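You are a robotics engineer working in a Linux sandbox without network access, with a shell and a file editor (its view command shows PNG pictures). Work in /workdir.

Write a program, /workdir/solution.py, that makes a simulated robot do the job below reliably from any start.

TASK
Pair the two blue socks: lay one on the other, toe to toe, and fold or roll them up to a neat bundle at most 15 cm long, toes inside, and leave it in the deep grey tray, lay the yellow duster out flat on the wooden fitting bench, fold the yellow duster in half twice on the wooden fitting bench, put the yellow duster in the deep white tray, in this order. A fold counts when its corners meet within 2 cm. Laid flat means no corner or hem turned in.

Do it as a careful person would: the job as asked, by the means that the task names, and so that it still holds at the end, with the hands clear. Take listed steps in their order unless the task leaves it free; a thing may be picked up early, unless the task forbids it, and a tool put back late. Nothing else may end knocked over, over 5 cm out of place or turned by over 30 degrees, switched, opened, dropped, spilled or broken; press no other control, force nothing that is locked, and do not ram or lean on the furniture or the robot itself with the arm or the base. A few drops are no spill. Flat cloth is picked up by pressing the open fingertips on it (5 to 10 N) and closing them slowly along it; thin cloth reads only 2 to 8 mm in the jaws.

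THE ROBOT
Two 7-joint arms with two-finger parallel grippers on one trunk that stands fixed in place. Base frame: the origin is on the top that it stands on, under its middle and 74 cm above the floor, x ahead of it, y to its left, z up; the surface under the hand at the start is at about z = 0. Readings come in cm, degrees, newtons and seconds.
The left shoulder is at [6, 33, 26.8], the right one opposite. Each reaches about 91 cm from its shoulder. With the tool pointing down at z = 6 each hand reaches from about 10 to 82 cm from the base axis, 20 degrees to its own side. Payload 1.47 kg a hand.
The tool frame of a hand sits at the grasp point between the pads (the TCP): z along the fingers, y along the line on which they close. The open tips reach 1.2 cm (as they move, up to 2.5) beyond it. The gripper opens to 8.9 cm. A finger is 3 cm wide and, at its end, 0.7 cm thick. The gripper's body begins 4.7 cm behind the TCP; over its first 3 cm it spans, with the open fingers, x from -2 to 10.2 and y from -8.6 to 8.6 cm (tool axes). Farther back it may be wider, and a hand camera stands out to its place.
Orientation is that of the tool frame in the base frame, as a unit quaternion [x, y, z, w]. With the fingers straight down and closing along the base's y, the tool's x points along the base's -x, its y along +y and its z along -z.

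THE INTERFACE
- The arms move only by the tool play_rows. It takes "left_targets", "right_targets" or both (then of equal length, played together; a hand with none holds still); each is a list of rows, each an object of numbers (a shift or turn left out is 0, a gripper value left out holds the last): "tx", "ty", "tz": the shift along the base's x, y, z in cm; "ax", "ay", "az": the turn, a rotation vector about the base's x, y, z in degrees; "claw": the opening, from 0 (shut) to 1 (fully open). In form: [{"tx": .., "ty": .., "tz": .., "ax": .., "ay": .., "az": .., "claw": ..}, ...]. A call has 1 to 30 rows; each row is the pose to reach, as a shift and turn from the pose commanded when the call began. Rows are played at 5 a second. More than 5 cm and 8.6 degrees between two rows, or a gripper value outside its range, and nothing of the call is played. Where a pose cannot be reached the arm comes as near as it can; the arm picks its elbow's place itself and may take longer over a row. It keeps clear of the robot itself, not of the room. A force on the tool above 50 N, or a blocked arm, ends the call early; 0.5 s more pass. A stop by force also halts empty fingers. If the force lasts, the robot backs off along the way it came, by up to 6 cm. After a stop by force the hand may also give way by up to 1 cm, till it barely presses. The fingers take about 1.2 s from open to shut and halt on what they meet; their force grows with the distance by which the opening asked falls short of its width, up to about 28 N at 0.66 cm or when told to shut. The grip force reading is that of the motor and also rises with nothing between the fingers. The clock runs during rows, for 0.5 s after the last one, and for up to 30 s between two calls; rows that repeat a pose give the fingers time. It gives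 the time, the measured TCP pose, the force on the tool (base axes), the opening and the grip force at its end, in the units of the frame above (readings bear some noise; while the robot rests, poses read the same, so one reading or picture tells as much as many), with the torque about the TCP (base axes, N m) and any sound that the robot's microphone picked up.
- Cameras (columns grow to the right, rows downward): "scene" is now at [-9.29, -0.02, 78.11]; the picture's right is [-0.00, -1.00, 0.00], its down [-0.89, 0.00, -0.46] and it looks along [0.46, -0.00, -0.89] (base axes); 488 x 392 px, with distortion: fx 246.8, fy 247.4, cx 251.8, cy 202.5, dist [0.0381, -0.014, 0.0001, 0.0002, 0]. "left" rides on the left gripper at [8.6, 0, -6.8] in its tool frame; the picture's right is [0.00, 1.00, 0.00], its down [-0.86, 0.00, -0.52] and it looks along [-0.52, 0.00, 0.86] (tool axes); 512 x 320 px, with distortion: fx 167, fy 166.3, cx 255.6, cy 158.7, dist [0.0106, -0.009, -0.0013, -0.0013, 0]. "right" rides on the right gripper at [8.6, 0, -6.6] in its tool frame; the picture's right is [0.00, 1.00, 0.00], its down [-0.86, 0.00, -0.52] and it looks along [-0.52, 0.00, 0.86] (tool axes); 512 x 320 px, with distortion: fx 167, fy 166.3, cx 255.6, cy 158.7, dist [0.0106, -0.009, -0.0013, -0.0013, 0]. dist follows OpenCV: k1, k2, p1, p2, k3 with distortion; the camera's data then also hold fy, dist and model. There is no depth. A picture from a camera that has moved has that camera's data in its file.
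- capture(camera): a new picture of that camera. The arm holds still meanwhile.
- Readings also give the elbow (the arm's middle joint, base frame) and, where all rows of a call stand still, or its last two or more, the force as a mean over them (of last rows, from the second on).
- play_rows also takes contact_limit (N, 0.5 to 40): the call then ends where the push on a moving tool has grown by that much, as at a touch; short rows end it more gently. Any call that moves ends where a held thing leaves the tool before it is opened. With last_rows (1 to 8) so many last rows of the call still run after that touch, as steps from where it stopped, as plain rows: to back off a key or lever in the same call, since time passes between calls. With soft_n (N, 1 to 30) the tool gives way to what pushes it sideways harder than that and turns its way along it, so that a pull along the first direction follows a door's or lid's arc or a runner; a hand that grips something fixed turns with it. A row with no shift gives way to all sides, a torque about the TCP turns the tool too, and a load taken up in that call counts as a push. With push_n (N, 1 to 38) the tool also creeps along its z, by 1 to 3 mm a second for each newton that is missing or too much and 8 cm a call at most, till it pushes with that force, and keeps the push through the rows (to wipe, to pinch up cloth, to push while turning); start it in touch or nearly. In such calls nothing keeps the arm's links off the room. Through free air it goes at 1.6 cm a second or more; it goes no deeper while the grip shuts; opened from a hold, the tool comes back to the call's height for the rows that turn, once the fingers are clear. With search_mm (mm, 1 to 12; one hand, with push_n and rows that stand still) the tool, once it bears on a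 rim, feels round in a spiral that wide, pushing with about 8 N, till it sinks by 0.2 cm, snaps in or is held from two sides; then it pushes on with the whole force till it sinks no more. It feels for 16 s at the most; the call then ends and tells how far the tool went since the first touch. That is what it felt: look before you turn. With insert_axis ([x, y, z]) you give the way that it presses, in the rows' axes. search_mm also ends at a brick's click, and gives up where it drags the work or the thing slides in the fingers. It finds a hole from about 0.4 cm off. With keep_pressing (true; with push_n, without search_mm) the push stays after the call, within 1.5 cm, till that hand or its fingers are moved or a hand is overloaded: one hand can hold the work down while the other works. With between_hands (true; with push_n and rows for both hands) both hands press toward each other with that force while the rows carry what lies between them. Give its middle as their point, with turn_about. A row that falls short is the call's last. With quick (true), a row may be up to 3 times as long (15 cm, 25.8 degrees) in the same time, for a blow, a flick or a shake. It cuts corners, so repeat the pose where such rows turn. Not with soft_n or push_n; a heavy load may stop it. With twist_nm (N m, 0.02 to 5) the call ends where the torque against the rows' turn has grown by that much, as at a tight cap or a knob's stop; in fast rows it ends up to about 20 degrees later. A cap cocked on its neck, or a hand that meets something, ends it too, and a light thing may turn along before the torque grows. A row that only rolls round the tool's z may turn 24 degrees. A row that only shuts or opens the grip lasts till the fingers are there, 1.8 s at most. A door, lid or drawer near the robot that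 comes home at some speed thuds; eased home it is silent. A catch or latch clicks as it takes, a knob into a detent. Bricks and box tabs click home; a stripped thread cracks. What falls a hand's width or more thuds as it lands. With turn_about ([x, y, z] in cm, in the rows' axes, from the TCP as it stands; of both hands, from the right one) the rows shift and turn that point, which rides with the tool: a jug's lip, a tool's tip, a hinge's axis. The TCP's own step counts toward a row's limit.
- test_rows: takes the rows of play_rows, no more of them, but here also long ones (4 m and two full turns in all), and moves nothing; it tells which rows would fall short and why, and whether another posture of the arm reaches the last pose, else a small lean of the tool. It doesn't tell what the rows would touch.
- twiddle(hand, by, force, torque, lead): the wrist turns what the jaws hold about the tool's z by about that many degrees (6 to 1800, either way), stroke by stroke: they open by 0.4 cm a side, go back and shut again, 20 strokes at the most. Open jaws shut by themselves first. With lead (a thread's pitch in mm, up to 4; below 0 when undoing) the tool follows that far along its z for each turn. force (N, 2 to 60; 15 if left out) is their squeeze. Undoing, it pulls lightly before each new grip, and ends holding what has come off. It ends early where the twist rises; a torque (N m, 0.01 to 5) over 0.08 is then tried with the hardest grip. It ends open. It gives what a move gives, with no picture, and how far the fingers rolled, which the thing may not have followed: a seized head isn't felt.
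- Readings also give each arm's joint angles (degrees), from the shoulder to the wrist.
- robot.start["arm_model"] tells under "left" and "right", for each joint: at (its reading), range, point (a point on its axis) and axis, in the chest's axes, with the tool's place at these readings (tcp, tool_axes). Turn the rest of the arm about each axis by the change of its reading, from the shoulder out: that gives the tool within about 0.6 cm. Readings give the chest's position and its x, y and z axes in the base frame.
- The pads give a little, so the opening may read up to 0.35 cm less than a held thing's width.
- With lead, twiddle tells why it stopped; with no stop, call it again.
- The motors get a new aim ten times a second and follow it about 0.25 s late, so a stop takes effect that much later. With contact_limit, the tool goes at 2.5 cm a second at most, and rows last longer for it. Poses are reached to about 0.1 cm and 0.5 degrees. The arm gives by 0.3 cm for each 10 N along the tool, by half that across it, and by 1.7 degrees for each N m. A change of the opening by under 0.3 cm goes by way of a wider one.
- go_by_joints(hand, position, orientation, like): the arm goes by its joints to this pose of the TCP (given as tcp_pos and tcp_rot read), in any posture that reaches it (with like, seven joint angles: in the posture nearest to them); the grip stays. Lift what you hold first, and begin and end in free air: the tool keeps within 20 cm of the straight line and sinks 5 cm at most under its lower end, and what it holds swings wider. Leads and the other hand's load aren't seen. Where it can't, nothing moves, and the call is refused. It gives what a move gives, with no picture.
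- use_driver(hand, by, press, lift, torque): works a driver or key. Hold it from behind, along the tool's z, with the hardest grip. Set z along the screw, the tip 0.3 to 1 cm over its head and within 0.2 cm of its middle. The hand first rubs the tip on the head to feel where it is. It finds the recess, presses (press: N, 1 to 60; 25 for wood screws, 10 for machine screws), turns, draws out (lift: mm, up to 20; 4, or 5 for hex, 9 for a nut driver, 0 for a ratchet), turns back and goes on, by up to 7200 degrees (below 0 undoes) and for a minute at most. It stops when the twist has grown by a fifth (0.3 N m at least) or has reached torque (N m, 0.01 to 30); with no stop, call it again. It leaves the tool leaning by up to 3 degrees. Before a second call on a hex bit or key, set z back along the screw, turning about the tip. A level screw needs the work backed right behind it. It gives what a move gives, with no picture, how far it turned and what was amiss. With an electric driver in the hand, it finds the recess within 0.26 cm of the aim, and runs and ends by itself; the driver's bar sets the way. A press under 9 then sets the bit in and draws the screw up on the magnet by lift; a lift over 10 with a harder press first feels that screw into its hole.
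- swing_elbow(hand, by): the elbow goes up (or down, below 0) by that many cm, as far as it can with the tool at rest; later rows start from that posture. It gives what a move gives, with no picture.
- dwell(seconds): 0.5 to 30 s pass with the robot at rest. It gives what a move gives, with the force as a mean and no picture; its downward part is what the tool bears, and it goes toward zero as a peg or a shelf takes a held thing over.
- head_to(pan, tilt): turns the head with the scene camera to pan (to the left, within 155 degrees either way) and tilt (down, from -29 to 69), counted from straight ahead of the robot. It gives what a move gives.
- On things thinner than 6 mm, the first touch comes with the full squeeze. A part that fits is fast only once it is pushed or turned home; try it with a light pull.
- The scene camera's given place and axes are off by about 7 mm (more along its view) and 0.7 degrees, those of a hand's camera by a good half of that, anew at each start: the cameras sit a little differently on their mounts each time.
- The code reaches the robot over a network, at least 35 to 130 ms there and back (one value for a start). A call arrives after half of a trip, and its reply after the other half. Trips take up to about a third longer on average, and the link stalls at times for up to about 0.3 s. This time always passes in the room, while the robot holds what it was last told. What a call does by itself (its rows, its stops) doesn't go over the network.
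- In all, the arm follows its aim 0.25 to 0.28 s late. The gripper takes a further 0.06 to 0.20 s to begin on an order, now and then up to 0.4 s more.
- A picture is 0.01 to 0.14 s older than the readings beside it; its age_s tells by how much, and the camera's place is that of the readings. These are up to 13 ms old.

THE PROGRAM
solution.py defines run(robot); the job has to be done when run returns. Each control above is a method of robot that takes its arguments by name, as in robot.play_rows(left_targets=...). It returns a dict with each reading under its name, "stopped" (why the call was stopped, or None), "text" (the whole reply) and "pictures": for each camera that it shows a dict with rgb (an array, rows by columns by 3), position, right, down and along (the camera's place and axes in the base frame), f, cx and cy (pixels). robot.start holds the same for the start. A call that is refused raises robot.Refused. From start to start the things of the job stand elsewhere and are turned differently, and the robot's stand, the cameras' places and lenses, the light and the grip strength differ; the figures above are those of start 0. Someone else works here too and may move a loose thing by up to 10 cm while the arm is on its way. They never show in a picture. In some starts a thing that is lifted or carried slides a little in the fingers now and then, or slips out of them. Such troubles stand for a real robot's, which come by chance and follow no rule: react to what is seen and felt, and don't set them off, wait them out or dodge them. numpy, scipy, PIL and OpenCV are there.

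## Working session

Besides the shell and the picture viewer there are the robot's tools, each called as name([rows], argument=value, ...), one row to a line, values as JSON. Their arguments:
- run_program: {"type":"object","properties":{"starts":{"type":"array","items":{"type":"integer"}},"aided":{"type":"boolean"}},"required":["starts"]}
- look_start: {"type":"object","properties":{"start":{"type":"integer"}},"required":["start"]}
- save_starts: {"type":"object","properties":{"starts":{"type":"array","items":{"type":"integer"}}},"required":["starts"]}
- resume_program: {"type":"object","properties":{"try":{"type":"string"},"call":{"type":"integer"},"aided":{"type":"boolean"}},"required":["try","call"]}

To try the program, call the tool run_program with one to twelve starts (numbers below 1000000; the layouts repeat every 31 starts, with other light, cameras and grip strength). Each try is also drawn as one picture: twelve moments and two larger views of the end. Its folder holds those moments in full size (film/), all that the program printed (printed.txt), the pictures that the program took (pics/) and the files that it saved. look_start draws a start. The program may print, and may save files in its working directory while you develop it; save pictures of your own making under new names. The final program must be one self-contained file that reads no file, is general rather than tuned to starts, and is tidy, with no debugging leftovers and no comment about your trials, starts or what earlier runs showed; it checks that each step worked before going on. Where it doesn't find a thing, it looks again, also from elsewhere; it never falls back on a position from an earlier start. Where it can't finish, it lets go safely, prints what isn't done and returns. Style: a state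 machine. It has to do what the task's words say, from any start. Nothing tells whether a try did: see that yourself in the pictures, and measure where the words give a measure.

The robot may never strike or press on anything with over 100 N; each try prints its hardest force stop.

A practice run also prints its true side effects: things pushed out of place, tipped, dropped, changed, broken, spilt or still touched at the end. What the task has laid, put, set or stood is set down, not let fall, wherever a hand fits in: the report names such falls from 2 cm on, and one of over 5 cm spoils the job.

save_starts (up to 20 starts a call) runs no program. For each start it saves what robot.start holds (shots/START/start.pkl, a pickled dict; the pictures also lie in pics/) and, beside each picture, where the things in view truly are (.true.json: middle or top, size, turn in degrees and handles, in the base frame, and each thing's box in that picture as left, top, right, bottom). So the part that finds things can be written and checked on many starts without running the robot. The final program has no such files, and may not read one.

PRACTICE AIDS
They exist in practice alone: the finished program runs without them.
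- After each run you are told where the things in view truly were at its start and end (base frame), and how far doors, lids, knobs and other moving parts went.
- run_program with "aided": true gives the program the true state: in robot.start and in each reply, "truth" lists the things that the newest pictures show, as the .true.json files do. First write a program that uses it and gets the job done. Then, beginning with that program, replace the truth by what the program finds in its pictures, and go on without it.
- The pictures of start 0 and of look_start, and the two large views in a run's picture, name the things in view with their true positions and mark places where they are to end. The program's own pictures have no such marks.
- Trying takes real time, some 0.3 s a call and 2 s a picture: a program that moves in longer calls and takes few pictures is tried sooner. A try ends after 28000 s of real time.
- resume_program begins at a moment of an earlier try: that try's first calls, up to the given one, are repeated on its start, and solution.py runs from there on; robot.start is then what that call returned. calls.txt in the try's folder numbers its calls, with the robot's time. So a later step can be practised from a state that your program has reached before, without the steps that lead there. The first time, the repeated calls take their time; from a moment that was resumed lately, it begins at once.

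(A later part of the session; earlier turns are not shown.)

run_program(starts=[1000,1001,1002,1003,1004,1005,1006,1007,1008,1009,1010,1011], aided=true)

```text
start 1000: the program ran to its end; ended at 352 s after 159 calls; force stops 0; side effects: none; picture: runs/050_start1000/film.png
truly, at the start (base frame, cm): blue sock middle [40.0, 58.7, 0.3], its own corners (two of the hem, then the upper outer ends) [[21.9, 63.0, 0.6], [39.3, 50.2, 0.2], [59.4, 60.1, 0.3], [55.6, 66.7, 0.6]], the middle of its top edge [37.2, 59.8, 0.2], 100% lying open; blue sock middle [40.0, 47.0, 0.3], its own corners (two of the hem, then the upper outer ends) [[21.9, 51.3, 0.6], [39.3, 38.5, 0.2], [59.4, 48.4, 0.3], [55.6, 55.0, 0.6]], the middle of its top edge [37.2, 48.1, 0.2], 100% lying open; yellow duster middle [56.2, 32.5, 1.9], its own corners [[65.4, 38.7, 1.5], [64.6, 28.0, 0.3], [45.4, 26.5, 0.5], [60.3, 42.5, 1.5]], 30% lying open; wooden fitting bench top [34.5, -0.5, 0.0], turned -90.0 degrees; deep white tray top [23.6, 15.4, 0.4], turned -98.0 degrees; deep white tray middle [23.6, 15.4, 2.3], turned -98.0 degrees; deep grey tray middle [9.8, 53.5, 2.3], turned -98.0 degrees
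truly, at the end (base frame, cm): deep grey tray top [9.8, 53.5, 0.4], turned -98.0 degrees; blue sock middle [40.0, 58.7, 0.3], its own corners (two of the hem, then the upper outer ends) [[21.9, 63.0, 0.6], [39.3, 50.2, 0.2], [59.4, 60.1, 0.3], [55.6, 66.7, 0.6]], the middle of its top edge [37.2, 59.8, 0.2], 100% lying open; blue sock middle [40.0, 47.0, 0.3], its own corners (two of the hem, then the upper outer ends) [[21.9, 51.3, 0.6], [39.3, 38.5, 0.2], [59.4, 48.4, 0.3], [55.6, 55.0, 0.6]], the middle of its top edge [37.2, 48.1, 0.2], 100% lying open; yellow duster middle [23.2, 14.7, 1.7], its own corners [[16.7, 9.3, 0.7], [15.4, 9.4, 2.5], [17.6, 9.1, 3.3], [18.7, 7.6, 0.7]], 27% lying open; wooden fitting bench top [34.5, -0.5, 0.0], turned -90.0 degrees; deep white tray top [23.6, 15.4, 0.4], turned -98.0 degrees; deep white tray middle [23.6, 15.4, 2.3], turned -98.0 degrees; deep grey tray middle [9.8, 53.5, 2.3], turned -98.0 degrees
The job is done.

start 1001: the program ran to its end; ended at 339 s after 159 calls; force stops 0; side effects: none; picture: runs/050_start1001/film.png
truly, at the start (base frame, cm): blue sock middle [40.0, 58.6, 0.3], its own corners (two of the hem, then the upper outer ends) [[21.9, 63.0, 0.6], [39.4, 50.2, 0.2], [59.4, 60.1, 0.3], [55.7, 66.7, 0.6]], the middle of its top edge [37.2, 59.8, 0.2], 100% lying open; blue sock middle [40.0, 46.9, 0.3], its own corners (two of the hem, then the upper outer ends) [[21.9, 51.3, 0.6], [39.4, 38.5, 0.2], [59.4, 48.4, 0.3], [55.7, 55.0, 0.6]], the middle of its top edge [37.2, 48.1, 0.2], 100% lying open; yellow duster middle [56.2, 32.4, 1.9], its own corners [[65.4, 38.7, 1.5], [64.7, 28.0, 0.3], [45.4, 26.5, 0.5], [60.3, 42.5, 1.5]], 30% lying open; wooden fitting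 bench top [34.5, -0.5, 0.0], turned -90.0 degrees; deep white tray top [24.0, 18.1, 0.4], turned -77.0 degrees; deep white tray middle [24.0, 18.1, 2.3], turned -77.0 degrees
truly, at the end (base frame, cm): deep grey tray top [8.5, 52.5, 0.4], turned -78.0 degrees; blue sock middle [40.0, 58.6, 0.3], its own corners (two of the hem, then the upper outer ends) [[21.9, 63.0, 0.6], [39.4, 50.2, 0.2], [59.4, 60.1, 0.3], [55.7, 66.7, 0.6]], the middle of its top edge [37.2, 59.8, 0.2], 100% lying open; blue sock middle [40.0, 46.9, 0.3], its own corners (two of the hem, then the upper outer ends) [[21.9, 51.3, 0.6], [39.4, 38.5, 0.2], [59.4, 48.4, 0.3], [55.7, 55.0, 0.6]], the middle of its top edge [37.2, 48.1, 0.2], 100% lying open; yellow duster middle [23.9, 18.0, 1.6], its own corners [[22.6, 9.7, 2.4], [18.1, 9.1, 0.7], [17.1, 10.2, 0.7], [22.4, 11.7, 3.5]], 29% lying open; wooden fitting bench top [34.5, -0.5, 0.0], turned -90.0 degrees; deep white tray top [24.0, 18.1, 0.4], turned -77.0 degrees; deep white tray middle [24.0, 18.1, 2.3], turned -77.0 degrees
The job is done.

start 1002: the program ran to its end; ended at 459 s after 205 calls; force stops 0; side effects: none; picture: runs/050_start1002/film.png
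truly, at the start (base frame, cm): deep grey tray top [46.0, 62.3, 0.4], turned 143.0 degrees; blue sock middle [69.7, 41.5, 0.3], its own corners (two of the hem, then the upper outer ends) [[60.0, 57.3, 0.6], [63.3, 35.9, 0.2], [84.6, 28.7, 0.3], [86.5, 36.0, 0.6]], the middle of its top edge [68.6, 44.2, 0.2], 100% lying open; blue sock middle [61.5, 33.2, 0.3], its own corners (two of the hem, then the upper outer ends) [[51.8, 49.0, 0.6], [55.1, 27.7, 0.2], [76.3, 20.5, 0.3], [78.2, 27.8, 0.6]], the middle of its top edge [60.3, 35.9, 0.2], 100% lying open; yellow duster middle [62.7, 11.5, 1.9], its own corners [[73.6, 9.4, 1.5], [65.5, 2.4, 0.3], [50.8, 14.9, 0.5], [72.7, 15.6, 1.5]], 30% lying open; wooden fitting bench top [24.0, 3.5, 0.0], turned -135.0 degrees; deep white tray top [27.6, 41.4, 0.4], turned -131.0 degrees; deep white tray middle [27.6, 41.4, 2.3], turned -131.0 degrees; deep grey tray middle [46.0, 62.3, 2.3], turned 143.0 degrees
truly, at the end (base frame, cm): deep grey tray top [46.0, 62.3, 0.4], turned 143.0 degrees; blue sock middle [69.7, 41.5, 0.3], its own corners (two of the hem, then the upper outer ends) [[60.0, 57.3, 0.6], [63.3, 35.9, 0.2], [84.6, 28.7, 0.3], [86.5, 36.0, 0.6]], the middle of its top edge [68.6, 44.2, 0.2], 100% lying open; blue sock middle [61.4, 33.2, 0.3], its own corners (two of the hem, then the upper outer ends) [[51.7, 49.1, 0.5], [55.1, 27.7, 0.2], [75.9, 20.5, 0.2], [78.1, 27.7, 0.6]], the middle of its top edge [60.3, 36.0, 0.2], 100% lying open; yellow duster middle [47.8, 11.5, 0.7], its own corners [[57.8, 0.3, 1.2], [59.7, -0.3, 0.3], [49.4, 27.4, 0.3], [47.8, 27.6, 2.2]], 54% lying open; wooden fitting bench top [24.0, 3.5, 0.0], turned -135.0 degrees; deep white tray top [27.6, 41.4, 0.4], turned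 -131.0 degrees
Not done: folding it in half again; putting it in the white tray.

start 1003: the program ran to its end; ended at 346 s after 161 calls; force stops 0; side effects: none; picture: runs/050_start1003/film.png
truly, at the start (base frame, cm): blue sock middle [40.0, 58.7, 0.3], its own corners (two of the hem, then the upper outer ends) [[21.9, 63.0, 0.6], [39.3, 50.2, 0.2], [59.4, 60.1, 0.3], [55.6, 66.7, 0.6]], the middle of its top edge [37.2, 59.8, 0.2], 100% lying open; blue sock middle [40.0, 47.0, 0.3], its own corners (two of the hem, then the upper outer ends) [[21.9, 51.3, 0.6], [39.3, 38.5, 0.2], [59.4, 48.4, 0.3], [55.6, 55.0, 0.6]], the middle of its top edge [37.2, 48.1, 0.2], 100% lying open; yellow duster middle [56.2, 32.5, 1.9], its own corners [[65.4, 38.7, 1.5], [64.6, 28.0, 0.3], [45.4, 26.5, 0.5], [60.3, 42.5, 1.5]], 30% lying open; wooden fitting bench top [34.5, -0.5, 0.0], turned -90.0 degrees; deep white tray top [22.3, 17.4, 0.4], turned -98.0 degrees; deep white tray middle [22.3, 17.4, 2.3], turned -98.0 degrees; deep grey tray middle [8.3, 51.4, 2.3], turned -90.0 degrees
truly, at the end (base frame, cm): blue sock middle [40.0, 58.7, 0.3], its own corners (two of the hem, then the upper outer ends) [[21.9, 63.0, 0.6], [39.3, 50.2, 0.2], [59.4, 60.1, 0.3], [55.6, 66.7, 0.6]], the middle of its top edge [37.2, 59.8, 0.2], 100% lying open; blue sock middle [40.0, 47.0, 0.3], its own corners (two of the hem, then the upper outer ends) [[21.9, 51.3, 0.6], [39.3, 38.5, 0.2], [59.4, 48.4, 0.3], [55.6, 55.0, 0.6]], the middle of its top edge [37.2, 48.1, 0.2], 100% lying open; yellow duster middle [21.6, 15.9, 1.9], its own corners [[16.2, 9.8, 2.6], [15.9, 9.9, 0.9], [17.7, 10.7, 0.7], [15.1, 11.9, 3.0]], 26% lying open; wooden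 fitting bench top [34.5, -0.5, 0.0], turned -90.0 degrees; deep white tray top [22.3, 17.4, 0.4], turned -98.0 degrees; deep white tray middle [22.3, 17.4, 2.3], turned -98.0 degrees
The job is done.

start 1004: the program ran to its end; ended at 328 s after 163 calls; force stops 0; side effects: none; picture: runs/050_start1004/film.png
truly, at the start (base frame, cm): deep grey tray top [43.6, 59.8, 0.4], turned -129.0 degrees; blue sock middle [69.7, 41.5, 0.3], its own corners (two of the hem, then the upper outer ends) [[60.0, 57.3, 0.6], [63.3, 35.9, 0.2], [84.6, 28.7, 0.3], [86.5, 36.0, 0.6]], the middle of its top edge [68.6, 44.2, 0.2], 100% lying open; blue sock middle [61.5, 33.2, 0.3], its own corners (two of the hem, then the upper outer ends) [[51.8, 49.0, 0.6], [55.1, 27.7, 0.2], [76.3, 20.5, 0.3], [78.2, 27.8, 0.6]], the middle of its top edge [60.3, 35.9, 0.2], 100% lying open; yellow duster middle [62.7, 11.5, 1.9], its own corners [[73.6, 9.4, 1.5], [65.5, 2.4, 0.3], [50.8, 14.9, 0.5], [72.7, 15.6, 1.5]], 30% lying open; wooden fitting bench top [24.0, 3.5, 0.0], turned -135.0 degrees; deep white tray top [26.4, 38.4, 0.4], turned -147.0 degrees; deep grey tray middle [43.6, 59.8, 2.3], turned -129.0 degrees; deep white tray middle [26.4, 38.4, 2.3], turned -147.0 degrees
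truly, at the end (base frame, cm): deep grey tray top [43.6, 59.8, 0.4], turned -129.0 degrees; blue sock middle [69.7, 41.5, 0.3], its own corners (two of the hem, then the upper outer ends) [[60.0, 57.3, 0.6], [63.3, 35.9, 0.2], [84.6, 28.7, 0.3], [86.5, 36.0, 0.6]], the middle of its top edge [68.6, 44.2, 0.2], 100% lying open; blue sock middle [61.5, 33.2, 0.3], its own corners (two of the hem, then the upper outer ends) [[51.8, 49.1, 0.5], [55.1, 27.7, 0.2], [76.3, 20.5, 0.2], [78.2, 27.8, 0.6]], the middle of its top edge [60.3, 35.9, 0.2], 100% lying open; yellow duster middle [26.9, 39.1, 1.8], its own corners [[31.1, 47.4, 0.7], [28.5, 47.2, 3.8], [28.6, 47.4, 1.8], [27.9, 48.6, 0.7]], 28% lying open; wooden fitting bench top [24.0, 3.5, 0.0], turned -135.0 degrees; deep white tray top [26.4, 38.4, 0.4], turned -147.0 degrees; deep white tray middle [26.4, 38.4, 2.3], turned -147.0 degrees; deep grey tray middle [43.6, 59.8, 2.3], turned -129.0 degrees
The job is done.

start 1005: the program ran to its end; ended at 360 s after 175 calls; force stops 0; side effects: none; picture: runs/050_start1005/film.png
truly, at the start (base frame, cm): deep grey tray top [5.0, 79.0, 0.4], turned -86.0 degrees; blue sock middle [35.0, 83.6, 0.3], its own corners (two of the hem, then the upper outer ends) [[16.9, 88.0, 0.6], [34.4, 75.2, 0.2], [54.4, 85.1, 0.3], [50.7, 91.7, 0.6]], the middle of its top edge [32.2, 84.8, 0.2], 100% lying open; blue sock middle [35.0, 71.9, 0.3], its own corners (two of the hem, then the upper outer ends) [[16.9, 76.3, 0.6], [34.4, 63.5, 0.2], [54.4, 73.4, 0.3], [50.7, 80.0, 0.6]], the middle of its top edge [32.2, 73.1, 0.2], 100% lying open; yellow duster middle [51.2, 57.4, 1.9], its own corners [[60.4, 63.7, 1.5], [59.7, 53.0, 0.3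], [40.4, 51.5, 0.5], [55.3, 67.5, 1.5]], 30% lying open; wooden fitting bench top [29.5, 24.5, 0.0], turned -90.0 degrees; deep white tray top [6.0, 50.8, 0.4], turned -98.0 degrees
truly, at the end (base frame, cm): deep grey tray top [5.0, 79.0, 0.4], turned -86.0 degrees; blue sock middle [35.0, 83.6, 0.3], its own corners (two of the hem, then the upper outer ends) [[16.9, 88.0, 0.6], [34.4, 75.2, 0.2], [54.4, 85.1, 0.3], [50.7, 91.7, 0.6]], the middle of its top edge [32.2, 84.8, 0.2], 100% lying open; blue sock middle [35.0, 71.9, 0.3], its own corners (two of the hem, then the upper outer ends) [[16.9, 76.3, 0.6], [34.4, 63.5, 0.2], [54.4, 73.4, 0.3], [50.7, 80.0, 0.6]], the middle of its top edge [32.2, 73.1, 0.2], 100% lying open; yellow duster middle [7.3, 51.3, 1.7], its own corners [[11.4, 59.3, 1.5], [12.5, 59.4, 0.7], [13.9, 57.9, 0.7], [12.4, 57.4, 2.5]], 27% lying open; deep white tray top [6.0, 50.8, 0.4], turned -98.0 degrees; deep white tray middle [6.0, 50.8, 2.3], turned -98.0 degrees; deep grey tray middle [5.0, 79.0, 2.3], turned -86.0 degrees
The job is done.

start 1006: the program ran to its end; ended at 341 s after 157 calls; force stops 0; side effects: none; picture: runs/050_start1006/film.png
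truly, at the start (base frame, cm): blue sock middle [40.0, 78.6, 0.3], its own corners (two of the hem, then the upper outer ends) [[21.9, 83.0, 0.6], [39.4, 70.2, 0.2], [59.4, 80.1, 0.3], [55.7, 86.7, 0.6]], the middle of its top edge [37.2, 79.8, 0.2], 100% lying open; blue sock middle [40.0, 66.9, 0.3], its own corners (two of the hem, then the upper outer ends) [[21.9, 71.3, 0.6], [39.4, 58.5, 0.2], [59.4, 68.4, 0.3], [55.7, 75.0, 0.6]], the middle of its top edge [37.2, 68.1, 0.2], 100% lying open; yellow duster middle [56.2, 52.4, 1.9], its own corners [[65.4, 58.7, 1.5], [64.7, 48.0, 0.3], [45.4, 46.5, 0.5], [60.3, 62.5, 1.5]], 30% lying open; wooden fitting bench top [34.5, 19.5, 0.0], turned -90.0 degrees; deep white tray top [26.2, 43.5, 0.4], turned -78.0 degrees; deep white tray middle [26.2, 43.5, 2.3], turned -78.0 degrees
truly, at the end (base frame, cm): deep grey tray top [8.4, 72.0, 0.4], turned -92.0 degrees; blue sock middle [40.0, 78.6, 0.3], its own corners (two of the hem, then the upper outer ends) [[21.9, 83.0, 0.6], [39.4, 70.2, 0.2], [59.4, 80.1, 0.3], [55.7, 86.7, 0.6]], the middle of its top edge [37.2, 79.8, 0.2], 100% lying open; blue sock middle [40.0, 66.9, 0.3], its own corners (two of the hem, then the upper outer ends) [[21.9, 71.3, 0.6], [39.4, 58.5, 0.2], [59.4, 68.4, 0.3], [55.7, 75.0, 0.6]], the middle of its top edge [37.2, 68.1, 0.2], 100% lying open; yellow duster middle [26.6, 43.2, 1.7], its own corners [[34.7, 39.0, 1.6], [35.2, 39.6, 0.9], [33.4, 38.9, 0.7], [33.1, 38.1, 2.4]], 27% lying open; wooden fitting bench top [34.5, 19.5, 0.0], turned -90.0 degrees; deep white tray top [26.2, 43.5, 0.4], turned -78.0 degrees; deep white tray middle [26.2, 43.5, 2.3], turned -78.0 degrees
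The job is done.

start 1007: the program ran to its end; ended at 342 s after 159 calls; force stops 0; side effects: none; picture: runs/050_start1007/film.png
truly, at the start (base frame, cm): blue sock middle [40.0, 58.7, 0.3], its own corners (two of the hem, then the upper outer ends) [[21.9, 63.0, 0.6], [39.3, 50.2, 0.2], [59.4, 60.1, 0.3], [55.6, 66.7, 0.6]], the middle of its top edge [37.2, 59.8, 0.2], 100% lying open; blue sock middle [40.0, 47.0, 0.3], its own corners (two of the hem, then the upper outer ends) [[21.9, 51.3, 0.6], [39.3, 38.5, 0.2], [59.4, 48.4, 0.3], [55.6, 55.0, 0.6]], the middle of its top edge [37.2, 48.1, 0.2], 100% lying open; yellow duster middle [56.2, 32.5, 1.9], its own corners [[65.4, 38.7, 1.5], [64.6, 28.0, 0.3], [45.4, 26.5, 0.5], [60.3, 42.5, 1.5]], 30% lying open; wooden fitting bench top [34.5, -0.5, 0.0], turned -90.0 degrees; deep white tray top [28.8, 19.9, 0.4], turned -138.0 degrees; deep white tray middle [28.8, 19.9, 2.3], turned -138.0 degrees; deep grey tray middle [8.9, 53.7, 2.3], turned -94.0 degrees
truly, at the end (base frame, cm): deep grey tray top [8.9, 53.7, 0.4], turned -94.0 degrees; blue sock middle [40.0, 58.7, 0.3], its own corners (two of the hem, then the upper outer ends) [[21.9, 63.0, 0.6], [39.3, 50.2, 0.2], [59.4, 60.1, 0.3], [55.6, 66.7, 0.6]], the middle of its top edge [37.2, 59.8, 0.2], 100% lying open; blue sock middle [40.0, 47.0, 0.3], its own corners (two of the hem, then the upper outer ends) [[21.9, 51.3, 0.6], [39.3, 38.5, 0.2], [59.4, 48.4, 0.3], [55.6, 55.0, 0.6]], the middle of its top edge [37.2, 48.1, 0.2], 100% lying open; yellow duster middle [29.0, 18.7, 1.9], its own corners [[31.2, 10.7, 3.0], [30.2, 9.5, 1.2], [29.2, 10.8, 0.7], [28.9, 11.2, 3.4]], 27% lying open; wooden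 fitting bench top [34.5, -0.5, 0.0], turned -90.0 degrees; deep white tray top [28.8, 20.0, 0.4], turned -138.0 degrees; deep white tray middle [28.8, 20.0, 2.3], turned -138.0 degrees
The job is done.

start 1008: the program ran to its end; ended at 351 s after 160 calls; force stops 0; side effects: none; picture: runs/050_start1008/film.png
truly, at the start (base frame, cm): deep grey tray top [6.1, 78.9, 0.4], turned -87.0 degrees; blue sock middle [34.9, 83.7, 0.3], its own corners (two of the hem, then the upper outer ends) [[16.9, 88.0, 0.6], [34.3, 75.2, 0.2], [54.4, 85.1, 0.3], [50.6, 91.7, 0.6]], the middle of its top edge [32.2, 84.8, 0.2], 100% lying open; blue sock middle [35.0, 72.0, 0.3], its own corners (two of the hem, then the upper outer ends) [[16.9, 76.3, 0.6], [34.3, 63.5, 0.2], [54.4, 73.4, 0.3], [50.6, 80.0, 0.6]], the middle of its top edge [32.2, 73.1, 0.2], 100% lying open; yellow duster middle [51.2, 57.5, 1.9], its own corners [[60.4, 63.7, 1.5], [59.6, 53.0, 0.3], [40.4, 51.5, 0.5], [55.3, 67.5, 1.5]], 30% lying open; wooden fitting bench top [29.5, 24.5, 0.0], turned -90.0 degrees; deep white tray top [4.6, 53.2, 0.4], turned 82.0 degrees
truly, at the end (base frame, cm): deep grey tray top [6.1, 78.9, 0.4], turned -87.0 degrees; blue sock middle [34.9, 83.7, 0.3], its own corners (two of the hem, then the upper outer ends) [[16.9, 88.0, 0.6], [34.3, 75.2, 0.2], [54.4, 85.1, 0.3], [50.6, 91.7, 0.6]], the middle of its top edge [32.2, 84.8, 0.2], 100% lying open; blue sock middle [35.0, 72.0, 0.3], its own corners (two of the hem, then the upper outer ends) [[16.9, 76.3, 0.6], [34.3, 63.5, 0.2], [54.4, 73.4, 0.3], [50.6, 80.0, 0.6]], the middle of its top edge [32.2, 73.1, 0.2], 100% lying open; yellow duster middle [4.8, 54.5, 1.8],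 its own corners [[11.0, 61.0, 1.4], [12.1, 59.9, 0.9], [10.4, 59.0, 0.7], [11.4, 59.1, 2.4]], 27% lying open; wooden fitting bench top [29.5, 24.5, 0.0], turned -90.0 degrees; deep white tray top [4.6, 53.2, 0.4], turned 82.0 degrees; deep white tray middle [4.6, 53.2, 2.3], turned 82.0 degrees; deep grey tray middle [6.1, 78.9, 2.3], turned -87.0 degrees
The job is done.

start 1009: the program ran to its end; ended at 347 s after 168 calls; force stops 0; side effects: none; picture: runs/050_start1009/film.png
truly, at the start (base frame, cm): deep grey tray top [4.2, 78.3, 0.4], turned -95.0 degrees; blue sock middle [35.0, 83.6, 0.3], its own corners (two of the hem, then the upper outer ends) [[16.9, 88.0, 0.6], [34.4, 75.2, 0.2], [54.4, 85.1, 0.3], [50.7, 91.7, 0.6]], the middle of its top edge [32.2, 84.8, 0.2], 100% lying open; blue sock middle [35.0, 71.9, 0.3], its own corners (two of the hem, then the upper outer ends) [[16.9, 76.3, 0.6], [34.4, 63.5, 0.2], [54.4, 73.4, 0.3], [50.7, 80.0, 0.6]], the middle of its top edge [32.2, 73.1, 0.2], 100% lying open; yellow duster middle [51.2, 57.4, 1.9], its own corners [[60.4, 63.7, 1.5], [59.7, 53.0, 0.3], [40.4, 51.5, 0.5], [55.3, 67.5, 1.5]], 30% lying open; wooden fitting bench top [29.5, 24.5, 0.0], turned -90.0 degrees; deep white tray middle [5.3, 54.8, 2.3], turned -91.0 degrees
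truly, at the end (base frame, cm): deep grey tray top [4.2, 78.3, 0.4], turned -95.0 degrees; blue sock middle [35.0, 83.6, 0.3], its own corners (two of the hem, then the upper outer ends) [[16.9, 88.0, 0.6], [34.4, 75.2, 0.2], [54.4, 85.1, 0.3], [50.7, 91.7, 0.6]], the middle of its top edge [32.2, 84.8, 0.2], 100% lying open; blue sock middle [35.0, 71.9, 0.3], its own corners (two of the hem, then the upper outer ends) [[16.9, 76.3, 0.6], [34.4, 63.5, 0.2], [54.4, 73.4, 0.3], [50.7, 80.0, 0.6]], the middle of its top edge [32.2, 73.1, 0.2], 100% lying open; yellow duster middle [6.9, 54.7, 1.8], its own corners [[11.5, 63.1, 0.7], [12.2, 62.0, 0.7], [12.5, 60.4, 0.7], [12.2, 61.6, 1.9]], 28% lying open; wooden fitting bench top [29.5, 24.5, 0.0], turned -90.0 degrees; deep white tray top [5.3, 54.8, 0.4], turned -91.0 degrees; deep white tray middle [5.3, 54.8, 2.3], turned -91.0 degrees; deep grey tray middle [4.2, 78.3, 2.3], turned -95.0 degrees
The job is done.

start 1010: the program ran to its end; ended at 351 s after 155 calls; force stops 0; side effects: none; picture: runs/050_start1010/film.png
truly, at the start (base frame, cm): blue sock middle [40.0, 58.7, 0.3], its own corners (two of the hem, then the upper outer ends) [[21.9, 63.0, 0.6], [39.3, 50.2, 0.2], [59.4, 60.1, 0.3], [55.6, 66.7, 0.6]], the middle of its top edge [37.2, 59.8, 0.2], 100% lying open; blue sock middle [40.0, 47.0, 0.3], its own corners (two of the hem, then the upper outer ends) [[21.9, 51.3, 0.6], [39.3, 38.5, 0.2], [59.4, 48.4, 0.3], [55.6, 55.0, 0.6]], the middle of its top edge [37.2, 48.1, 0.2], 100% lying open; yellow duster middle [56.2, 32.5, 1.9], its own corners [[65.4, 38.7, 1.5], [64.6, 28.0, 0.3], [45.4, 26.5, 0.5], [60.3, 42.5, 1.5]], 30% lying open; wooden fitting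 bench top [34.5, -0.5, 0.0], turned -90.0 degrees; deep white tray top [29.5, 19.6, 0.4], turned -48.0 degrees; deep white tray middle [29.5, 19.6, 2.3], turned -48.0 degrees; deep grey tray middle [8.9, 53.8, 2.3], turned -91.0 degrees
truly, at the end (base frame, cm): deep grey tray top [8.9, 53.8, 0.4], turned -91.0 degrees; blue sock middle [40.0, 58.7, 0.3], its own corners (two of the hem, then the upper outer ends) [[21.9, 63.0, 0.6], [39.3, 50.2, 0.2], [59.4, 60.1, 0.3], [55.6, 66.7, 0.6]], the middle of its top edge [37.2, 59.8, 0.2], 100% lying open; blue sock middle [40.0, 47.0, 0.3], its own corners (two of the hem, then the upper outer ends) [[21.9, 51.3, 0.6], [39.3, 38.5, 0.2], [59.4, 48.4, 0.3], [55.6, 55.0, 0.6]], the middle of its top edge [37.2, 48.1, 0.2], 100% lying open; yellow duster middle [29.5, 19.0, 1.8], its own corners [[30.4, 10.4, 1.3], [29.5, 10.3, 0.7], [26.8, 11.1, 0.7], [28.5, 11.0, 2.2]], 28% lying open; wooden fitting bench top [34.5, -0.5, 0.0], turned -90.0 degrees; deep white tray top [29.5, 19.6, 0.4], turned -48.0 degrees; deep white tray middle [29.5, 19.6, 2.3], turned -48.0 degrees
The job is done.

start 1011: the program ran to its end; ended at 337 s after 158 calls; force stops 0; side effects: none; picture: runs/050_start1011/film.png
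truly, at the start (base frame, cm): blue sock middle [40.0, 58.7, 0.3], its own corners (two of the hem, then the upper outer ends) [[21.9, 63.0, 0.6], [39.3, 50.2, 0.2], [59.4, 60.1, 0.3], [55.6, 66.7, 0.6]], the middle of its top edge [37.2, 59.8, 0.2], 100% lying open; blue sock middle [40.0, 47.0, 0.3], its own corners (two of the hem, then the upper outer ends) [[21.9, 51.3, 0.6], [39.3, 38.5, 0.2], [59.4, 48.4, 0.3], [55.6, 55.0, 0.6]], the middle of its top edge [37.2, 48.1, 0.2], 100% lying open; yellow duster middle [56.2, 32.5, 1.9], its own corners [[65.4, 38.7, 1.5], [64.6, 28.0, 0.3], [45.4, 26.5, 0.5], [60.3, 42.5, 1.5]], 30% lying open; wooden fitting bench top [34.5, -0.5, 0.0], turned -90.0 degrees; deep white tray top [30.3, 21.4, 0.4], turned -123.0 degrees; deep white tray middle [30.3, 21.4, 2.3], turned -123.0 degrees; deep grey tray middle [6.7, 53.6, 2.3], turned -86.0 degrees
truly, at the end (base frame, cm): deep grey tray top [6.7, 53.6, 0.4], turned -86.0 degrees; blue sock middle [40.0, 58.7, 0.3], its own corners (two of the hem, then the upper outer ends) [[21.9, 63.0, 0.6], [39.3, 50.2, 0.2], [59.4, 60.1, 0.3], [55.6, 66.7, 0.6]], the middle of its top edge [37.2, 59.8, 0.2], 100% lying open; blue sock middle [40.0, 47.0, 0.3], its own corners (two of the hem, then the upper outer ends) [[21.9, 51.3, 0.6], [39.3, 38.5, 0.2], [59.4, 48.4, 0.3], [55.6, 55.0, 0.6]], the middle of its top edge [37.2, 48.1, 0.2], 100% lying open; yellow duster middle [30.4, 20.5, 1.8], its own corners [[34.1, 13.7, 3.9], [32.3, 11.1, 3.2], [32.3, 11.4, 0.7], [31.6, 13.2, 3.8]], 27% lying open; wooden fitting bench top [34.5, -0.5, 0.0], turned -90.0 degrees; deep white tray top [30.3, 21.4, 0.4], turned -123.0 degrees; deep grey tray middle [6.7, 53.6, 2.3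], turned -86.0 degrees; deep white tray middle [30.3, 21.4, 2.3], turned -123.0 degrees
The job is done.
```

```bash
cd /workdir; grep -h "^R \|HANG\|SETBACK" runs/050_start*/log.txt | cut -c1-230 | head -220
```

```text
R fold S m1.9 u 0.9,1.9,0.4 v 0.0,-0.1,-0.4 z 0.3,0.7,1.1,2.1 top 3.2 size 15.5,15.3 area 225
HANG left w1.12 depth [0.2 0.6 0.8 4.3] aside [1.5 0.8 0.1 0.6]
R V0 m2.4 u 1.0,2.4,0.9 v 0.5,-0.1,0.2 z 0.3,0.5,0.7,2.3 top 3.1 size 15.8,15.4 area 224
HANG left w1.39 depth [0.1 0.1 0.6 3.7] aside [ 1.6  1.  -0.4  1.1]
R V1 m2.9 u 1.5,2.8,0.6 v 0.2,-0.5,-0.0 z 0.3,0.3,0.5,1.8 top 3.3 size 16.2,15.7 area 227
HANG left w1.39 depth [-0.6 -0.1  0.5  2.4] aside [ 1.8  0.6 -0.9  1.1]
R V2 m3.7 u 2.1,3.3,0.9 v -0.8,-1.7,-1.5 z 0.3,0.3,0.6,1.9 top 2.9 size 16.3,16.2 area 233
HANG left w1.38 depth [-0.5 -0.1  0.3  5.1] aside [ 2.2  0.8 -0.7  0.8]
R V3 m4.3 u 2.5,3.8,1.4 v -1.1,-2.1,-1.6 z 0.3,0.3,0.7,1.9 top 2.9 size 16.5,16.4 area 233
HANG left w1.29 depth [-0.2  0.   0.6  5.4] aside [ 2.6  0.9 -0.7  0.8] lean [-0.  0.]
R stow S m3.8 u 2.2,3.5,1.3 v -1.5,-1.4,-1.4 z 0.7,0.7,2.5,3.3 top 3.8 size 16.4,15.9 area 226
R fold S m2.5 u 1.1,2.5,1.2 v 0.6,0.4,-0.8 z 0.3,0.7,0.8,2.0 top 3.7 size 15.9,15.6 area 235
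HANG right w1.16 depth [0.1 1.  0.8 5.4] aside [-1.  -0.8  0.4  0.5]
R V1 m3.5 u 1.5,2.5,1.4 v -0.7,-2.4,-3.2 z 0.3,0.6,0.9,2.1 top 3.1 size 15.2,16.9 area 231
HANG right w1.35 depth [0.4 0.6 1.  5.4] aside [-2.8 -0.9  1.3  0.8]
R V2 m4.4 u 1.9,3.0,1.3 v -0.7,-3.2,-4.0 z 0.3,0.3,1.1,2.2 top 2.9 size 15.6,17.6 area 237
HANG right w1.25 depth [-0.2 -0.2  1.5  4.5] aside [-3.  -0.9  1.7  0.9]
R V3 m4.7 u 1.7,2.4,0.7 v -0.3,-4.1,-4.0 z 0.3,0.3,1.0,2.6 top 3.2 size 15.4,18.2 area 239
HANG right w1.25 depth [-0.2 -0.1  4.   3.1] aside [-1.7 -0.2  2.2  1.6]
R V0 m5.4 u 1.8,2.5,0.6 v -0.9,-4.8,-5.1 z 0.3,0.3,1.2,2.2 top 3.1 size 15.8,18.8 area 247
HANG right w1.34 depth [ 0.4 -0.1  4.   3.4] aside [-2.5 -0.6  2.6  1.5] lean [-0.  0.]
R WOULD RESTART [18.82 15.98] 238
R stow S m5.5 u 1.3,2.0,0.1 v -0.6,-5.1,-5.5 z 0.7,0.7,2.4,3.5 top 3.5 size 16.0,18.8 area 238
SETBACK stopped in row 9 (right hand): the arm was blocked; the commanded pose is now the measured one
R fold S m2.5 u 0.4,0.8,-0.6 v -0.1,1.7,2.2 z 0.3,0.9,0.7,1.4 top 3.8 size 15.6,17.0 area 240
HANG right w1.16 depth [-0.1  1.1  0.4  2.3] aside [ 1.2  1.6  0.4 -0.8]
R V3 m2.9 u 0.4,0.8,-0.7 v -0.6,0.7,2.2 z 0.3,0.6,0.4,0.6 top 3.5 size 15.3,15.8 area 228
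HANG right w1.32 depth [-0.3  0.6  0.1  0.3] aside [ 1.4  2.   1.5 -0.6]
R V0 m2.7 u 0.7,1.1,-0.7 v -0.5,0.2,1.8 z 0.3,0.7,0.9,0.7 top 3.6 size 15.2,16.0 area 228
HANG right w1.53 depth [-0.4  0.3  0.4  0.5] aside [ 1.3  2.1  2.  -0.5]
R V1 m2.5 u 0.6,0.9,-1.3 v 0.2,0.1,1.4 z 0.3,0.8,1.3,1.0 top 3.7 size 15.2,15.9 area 223
HANG right w1.52 depth [-0.2  0.3  0.9  1. ] aside [ 1.4  1.8  1.8 -0.5]
R V2 m2.6 u 0.6,0.9,-1.4 v 0.5,0.0,1.3 z 0.3,0.5,1.4,1.2 top 3.7 size 15.2,15.9 area 222
HANG right w1.51 depth [0.  0.2 1.5 1.6] aside [ 1.7  1.7  1.9 -0.4] lean [-0.  0.]
R stow S m2.9 u 0.9,1.0,-1.1 v 1.8,1.5,2.7 z 0.7,0.9,2.6,3.0 top 4.5 size 15.2,15.4 area 214
R fold S m2.1 u 1.8,0.9,0.8 v -1.1,0.2,-0.9 z 0.3,0.4,1.6,2.9 top 4.0 size 14.9,15.5 area 222
HANG left w1.08 depth [-0.   0.3  1.6  5.4] aside [ 1.3 -0.7  0.8  0.3]
R V0 m2.2 u 2.2,1.3,1.5 v -0.2,0.3,-0.7 z 0.3,1.4,2.3,4.4 top 4.4 size 14.7,15.5 area 220
HANG left w1.18 depth [2.5 1.5 3.1 6.3] aside [1.9 0.1 1.2 0.5]
R V1 m3.5 u 2.5,1.4,1.2 v -2.5,-2.2,-2.6 z 0.3,0.3,1.1,3.2 top 3.5 size 15.0,16.5 area 227
HANG left w1.13 depth [-0.   0.1  1.2  6.4] aside [ 2.  -0.6  0.2 -0.2] lean [-5.  1.]
R stow S m3.4 u 2.7,1.3,1.2 v -2.1,-2.1,-2.3 z 0.7,0.7,1.8,3.8 top 4.0 size 15.2,16.6 area 229
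R fold S m1.4 u 0.9,1.4,0.4 v 0.1,0.4,-0.3 z 0.3,0.8,1.4,2.1 top 4.0 size 15.5,15.5 area 228
HANG left w1.33 depth [-0.1  0.7  1.2  5.8] aside [-0.7 -0.2  0.2  0. ]
R V1 m1.4 u 1.1,1.2,-0.2 v -0.1,0.0,0.1 z 0.3,0.6,1.1,2.1 top 3.6 size 15.4,15.9 area 221
HANG left w1.39 depth [-0.4  0.   0.7  6.2] aside [-0.4  0.9  1.3  0.2]
R V2 m1.8 u 1.0,1.0,-0.7 v -1.0,-1.5,-1.0 z 0.3,0.3,1.1,2.2 top 3.5 size 15.0,16.7 area 222
HANG left w1.45 depth [0.  0.1 1.6 6. ] aside [-0.4  1.3  2.  -0.8] lean [  9. -12.]
R stow S m2.9 u 1.7,1.8,-0.2 v -1.1,-2.2,-1.6 z 0.7,0.7,1.5,2.5 top 3.8 size 15.1,15.8 area 221
SETBACK the right hand holds nothing
R fold S m1.1 u 0.9,0.3,-0.2 v 0.0,0.7,0.3 z 0.3,0.8,1.4,2.2 top 4.5 size 14.9,15.5 area 221
HANG left w1.20 depth [0.  0.6 1.1 6. ] aside [-0.   0.6 -0.3 -0.7]
R V2 m1.5 u 1.5,0.7,0.3 v -0.3,0.2,0.2 z 0.3,0.7,1.3,2.1 top 3.2 size 14.8,15.7 area 220
HANG left w1.32 depth [-0.   0.5  1.1  6.1] aside [-0.1  0.9  0.  -0.7]
R V3 m1.8 u 1.7,0.7,0.1 v -0.6,-0.2,-0.1 z 0.3,0.6,1.4,2.0 top 3.3 size 14.9,15.7 area 221
HANG left w1.25 depth [0.3 0.6 1.2 5.3] aside [-0.4  1.2  0.  -0.2]
R V0 m2.0 u 1.6,0.8,-0.4 v -0.6,-0.4,-0.3 z 0.3,0.5,1.4,2.0 top 3.2 size 15.2,16.1 area 224
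HANG left w1.19 depth [0.1 0.5 1.7 6. ] aside [-0.1  1.6  0.6 -1.4] lean [-0. -0.]
R stow S m2.6 u 1.9,1.3,-0.5 v -0.2,0.3,0.7 z 0.7,0.9,1.6,2.4 top 3.6 size 15.6,15.3 area 220
R fold S m1.9 u 0.7,1.1,-0.5 v -0.2,0.7,1.4 z 0.3,0.9,1.3,1.7 top 3.9 size 15.4,16.2 area 237
HANG right w1.18 depth [-0.2  0.5  0.9  2.1] aside [ 0.5  1.2  0.8 -0.7]
R V3 m2.5 u 0.8,1.2,0.0 v 0.2,0.7,2.5 z 0.4,0.6,0.4,0.7 top 4.0 size 15.3,15.5 area 222
HANG right w1.31 depth [0.6 1.2 1.5 2. ] aside [2.  2.3 2.2 0.4]
R V0 m2.4 u 0.9,1.2,-0.9 v -0.4,-1.2,-0.1 z 0.3,0.6,1.4,1.4 top 3.0 size 15.5,15.5 area 224
HANG right w1.40 depth [0.1 0.5 2.  5.3] aside [-0.2  0.7  1.3 -0.7]
R V1 m2.4 u 1.1,1.3,-0.7 v -0.5,-1.5,-0.3 z 0.3,0.7,2.3,2.4 top 4.1 size 15.4,16.4 area 221
HANG right w1.51 depth [0.  0.4 2.7 6. ] aside [ 0.4  1.4  2.  -0.8]
R V2 m2.4 u 1.1,1.1,-0.8 v -0.7,-2.1,-0.9 z 0.3,0.7,2.3,2.7 top 4.2 size 15.4,17.0 area 223
HANG right w1.44 depth [0.1 0.5 3.3 6.5] aside [ 0.4  1.8  2.6 -0. ] lean [-0.  0.]
R WOULD RESTART [16.73 15.29] 218
R stow S m2.4 u 1.6,1.5,-0.5 v 0.2,-1.4,-0.1 z 0.7,1.2,3.0,3.4 top 4.3 size 15.3,16.7 area 218
R fold S m2.1 u 0.9,2.1,0.9 v 0.9,0.5,0.5 z 0.3,0.8,1.2,2.0 top 4.1 size 15.3,15.7 area 228
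HANG left w1.07 depth [-0.3  1.2  1.2  5. ] aside [-0.5 -0.3  0.7  0.3]
R V0 m1.8 u 0.7,1.8,0.6 v 0.9,0.4,0.7 z 0.3,0.8,1.0,2.1 top 3.2 size 15.3,15.9 area 226
HANG left w1.16 depth [-0.4  0.9  0.9  4.1] aside [ 0.5  0.2  1.6 -0. ] lean [ 3. -4.]
R stow S m2.1 u 1.1,2.0,0.2 v 1.6,0.4,1.0 z 0.7,0.9,1.4,2.4 top 4.0 size 15.7,15.4 area 218
R fold S m2.6 u 1.2,2.6,1.1 v 0.2,0.3,0.7 z 0.3,0.8,1.1,1.9 top 3.4 size 15.7,15.7 area 237
HANG left w1.16 depth [0.1 1.  1.  4. ] aside [-0.7 -0.   0.9  0.1]
R V1 m3.3 u 1.2,2.7,1.5 v -0.8,-1.9,-1.2 z 0.3,0.3,0.3,1.7 top 3.3 size 15.2,16.0 area 226
HANG left w1.34 depth [0.3 0.2 0.3 1.8] aside [-1.8 -0.4  1.8  0.3] lean [ 4. -4.]
R stow S m2.9 u 1.6,2.8,1.2 v 0.0,-0.4,-0.1 z 0.7,0.7,0.7,1.9 top 3.6 size 15.7,15.4 area 223
R fold S m2.1 u 0.8,2.1,0.4 v -0.0,0.4,0.7 z 0.3,0.9,1.4,2.1 top 3.7 size 15.7,15.7 area 236
HANG right w0.95 depth [-0.2  1.1  1.2  5.6] aside [-0.4  0.2  0.9 -1.3]
R V2 m3.8 u 2.0,3.2,2.0 v -1.9,-2.0,-1.1 z 0.5,0.5,0.4,1.5 top 3.6 size 16.0,16.3 area 235
HANG right w1.13 depth [0.3 0.3 0.  1.3] aside [-2.3  0.2  1.6 -0.1]
R V3 m4.6 u 2.9,4.4,2.8 v -0.7,-1.2,-0.1 z 0.3,0.3,0.3,1.1 top 3.4 size 16.6,15.5 area 234
HANG right w1.22 depth [ 0.6  0.1 -0.1  0.9] aside [-2.7  0.1  1.6 -0.2]
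R V0 m3.8 u 2.5,3.3,1.8 v -1.3,-1.8,-0.7 z 0.3,0.3,0.4,1.2 top 3.2 size 16.4,15.8 area 231
HANG right w1.46 depth [ 0.3 -0.1  0.2  1.4] aside [-2.4  0.4  1.6 -0.2] lean [-0.  0.]
R stow S m3.7 u 2.4,2.9,1.2 v -1.5,-2.2,-1.2 z 0.7,0.7,1.3,2.2 top 3.9 size 16.4,15.8 area 228
R fold S m1.7 u 0.3,0.8,-0.7 v -0.1,-0.2,0.6 z 0.3,1.0,1.5,1.7 top 4.2 size 15.5,15.7 area 229
HANG right w1.19 depth [0.1 0.8 1.4 2.4] aside [ 0.4  0.6  1.  -0.5]
R V3 m2.2 u 0.3,1.0,-0.8 v -0.1,-0.4,0.9 z 0.3,0.8,1.3,1.1 top 3.4 size 15.2,15.8 area 225
HANG right w1.41 depth [-0.3  0.4  1.5  1.6] aside [ 1.   1.1  1.8 -0.2]
R V0 m2.5 u 0.7,1.0,-1.2 v 0.1,-1.0,0.3 z 0.3,0.8,1.8,1.4 top 3.3 size 15.2,15.6 area 223
HANG right w1.42 depth [-0.1  0.4  2.3  4.9] aside [ 0.3  0.5  1.5 -0.6]
R V1 m2.5 u 0.7,0.7,-1.3 v 0.0,-2.0,-0.4 z 0.3,0.8,2.0,1.7 top 3.9 size 15.4,16.2 area 220
HANG right w1.44 depth [-0.1  0.6  5.9  5.3] aside [ 0.9  1.2  1.5 -1. ]
R V2 m2.7 u 0.3,0.3,-1.7 v 0.2,-2.5,-0.8 z 0.3,0.8,2.3,1.8 top 3.7 size 15.3,16.5 area 223
HANG right w1.49 depth [-0.1  0.6  5.3  5.3] aside [ 1.   0.9  2.2 -0.4] lean [-0. -0.]
R stow S m3.2 u 0.2,0.2,-1.6 v 0.2,-2.9,-1.1 z 0.7,3.2,3.9,3.8 top 4.3 size 15.2,16.9 area 222
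```

```bash
cd /workdir; cat dev/e28.py; ls src; wc -l src/*.py
```

```text
CAP=420; PEEK[0]=False
VS=[(7.0,22,1.2,0),(7.9,22,1.0,0),(7.9,35,1.0,0),(7.9,35,0.3,20)]
def set_order(J,c):
    u=J.folds[1]; s=(c[:,:2]-c[:,:2].mean(0))@u>0; to,fr=[sorted([i for i in range(4) if s[i]==k],key=lambda i:c[i,2]) for k in(True,False)]
    J.order=[to[0],to[1],fr[1],fr[0]]
def hang(J,r,hand):
    A=J.arms; A.picture(hand); c=true_corners(r)[J.order]; p=A.pose(hand); ax=p.axes()
    d=c-raised(p.xy,p.z); log('HANG',hand,'w%.2f'%A.width(hand),'depth',(-d@ax[2]).round(1),'aside',(d@ax[0]).round(1))
def cycle(J,r,k):
    A=J.arms; flap=QUARTERED; flap.bite,flap.tilt,flap.slack,lean=VS[k]; note('cycle'); sh=J.shapes[0]
    inward=-unit(wrap(sh.box.angle+45.0,heading(sum(J.folds)),90.0)); size=sh.extent(inward); hanging=flap.hanging(size[0]); edge=sh.end(-inward)
    _,hand,grip,side=plan_stow(J.room,flap,edge,inward,{(h,s):0. for h in HANDS for s in(-90,90)})
    J.take_edge('duster',flap,hand,grip,inward)
    upright=replace(A.pose(hand),lean=np.zeros(2)); lifted=replace(upright.shifted(inward*0.7*(hanging-3.0)),z=hanging+3.5)
    A.glide({hand:[upright.shifted(inward*0.3,2.0),lifted,replace(lifted,z=hanging+6)]},1.5); hang(J,r,hand)
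    place=replace(upright,xy=edge+inward*(flap.bite-0.7),z=flap.height-0.4); path=lay_path(place,inward,hanging); path[-1]=place=replace(place,lean=inward*lean)
    A.glide({hand:path},1.2); A.glide({hand:[place.shifted(inward*flap.slack)]},0.5)
    if lean:
        p=A.pose(hand); now=A.width(hand); ws=[*np.linspace(now,flap.jaws,10),flap.jaws]
        A.run_jaws({hand:[by_finger(p.xy+inward*now/2,p.z+0.25,inward,p.turn,min(lean,np.degrees(np.arcsin(min(1.1/(w+0.7),1)))),w) for w in ws]},ws)
    else: A.open_from(hand,inward,flap.jaws)
    A.glide({hand:[A.pose(hand).shifted(up=up) for up in(4.0,10.0)]},2.0)
    keep=J.folds; report(J,r,f'V{k}')
def main(r):
    C1=[None]; setvar({})
    def survey(J):
        R,b=known_room(); J.room=J.arms.room=R; J.places['duster']=b; J.arms.travel({})
        if len(R.trays)<2: J.find_trays()
        J.find_tray=lambda n:R.trays[n]
        return J.inspect_duster
    Job.survey=survey
    def accept(J,shape): log('R WOULD RESTART',shape.box.size,round(shape.area)); return shape.area<2.6*J.halving.half.size.prod()/2**len(J.folds)
    Job.accept=accept
    _gone=tray_gone; JJ=[None]
    _hold=Arms.check_hold
    def force(J,nxt):
        if nxt==J.fold_in_quarter: C1[0]=true_corners(r)
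        if len(J.folds)==2 and LAST[0] in('fold_in_quarter','stow_duster'):
            keep=J.folds
            if LAST[0]=='fold_in_quarter': set_order(J,C1[0])
            report(J,r,LAST[0][:4]+' '+('S' if 2*J.halving.half.size[1]>J.halving.half.size[0] else 'L'),False); J.folds=keep
            if LAST[0]=='fold_in_quarter' and nxt==J.stow_duster:
                for n in range(4):
                    if r.t>290: break
                    try: cycle(J,r,(START+n)%4)
                    except Setback as e: log('SETBACK in cycle',e); J.put_down(); report(J,r,'after'); break
                QUARTERED.bite,QUARTERED.tilt,QUARTERED.slack,_=VS[2]
                def gone(v,t):
                    c=true_corners(r)[J.order]; h=[h for h in HANDS if J.arms.holds(h)][0]; p=J.arms.pose(h); ax=p.axes(); d=c-raised(p.xy,p.z)
                    log('HANG',h,'w%.2f'%J.arms.width(h),'depth',(-d@ax[2]).round(1),'aside',(d@ax[0]).round(1),'lean',p.lean.round()); return False
                globals()['tray_gone']=gone
            elif LAST[0]=='stow_duster': return None
        return None if r.t>CAP else nxt
    FORCE[0]=force; real_run(r)
a_geometry.py
b_vision.py
c_arms.py
d_plans.py
e_job.py
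z_run.py
   551 src/a_geometry.py
   380 src/b_vision.py
   331 src/c_arms.py
   433 src/d_plans.py
   426 src/e_job.py
    22 src/z_run.py
  2143 total
```

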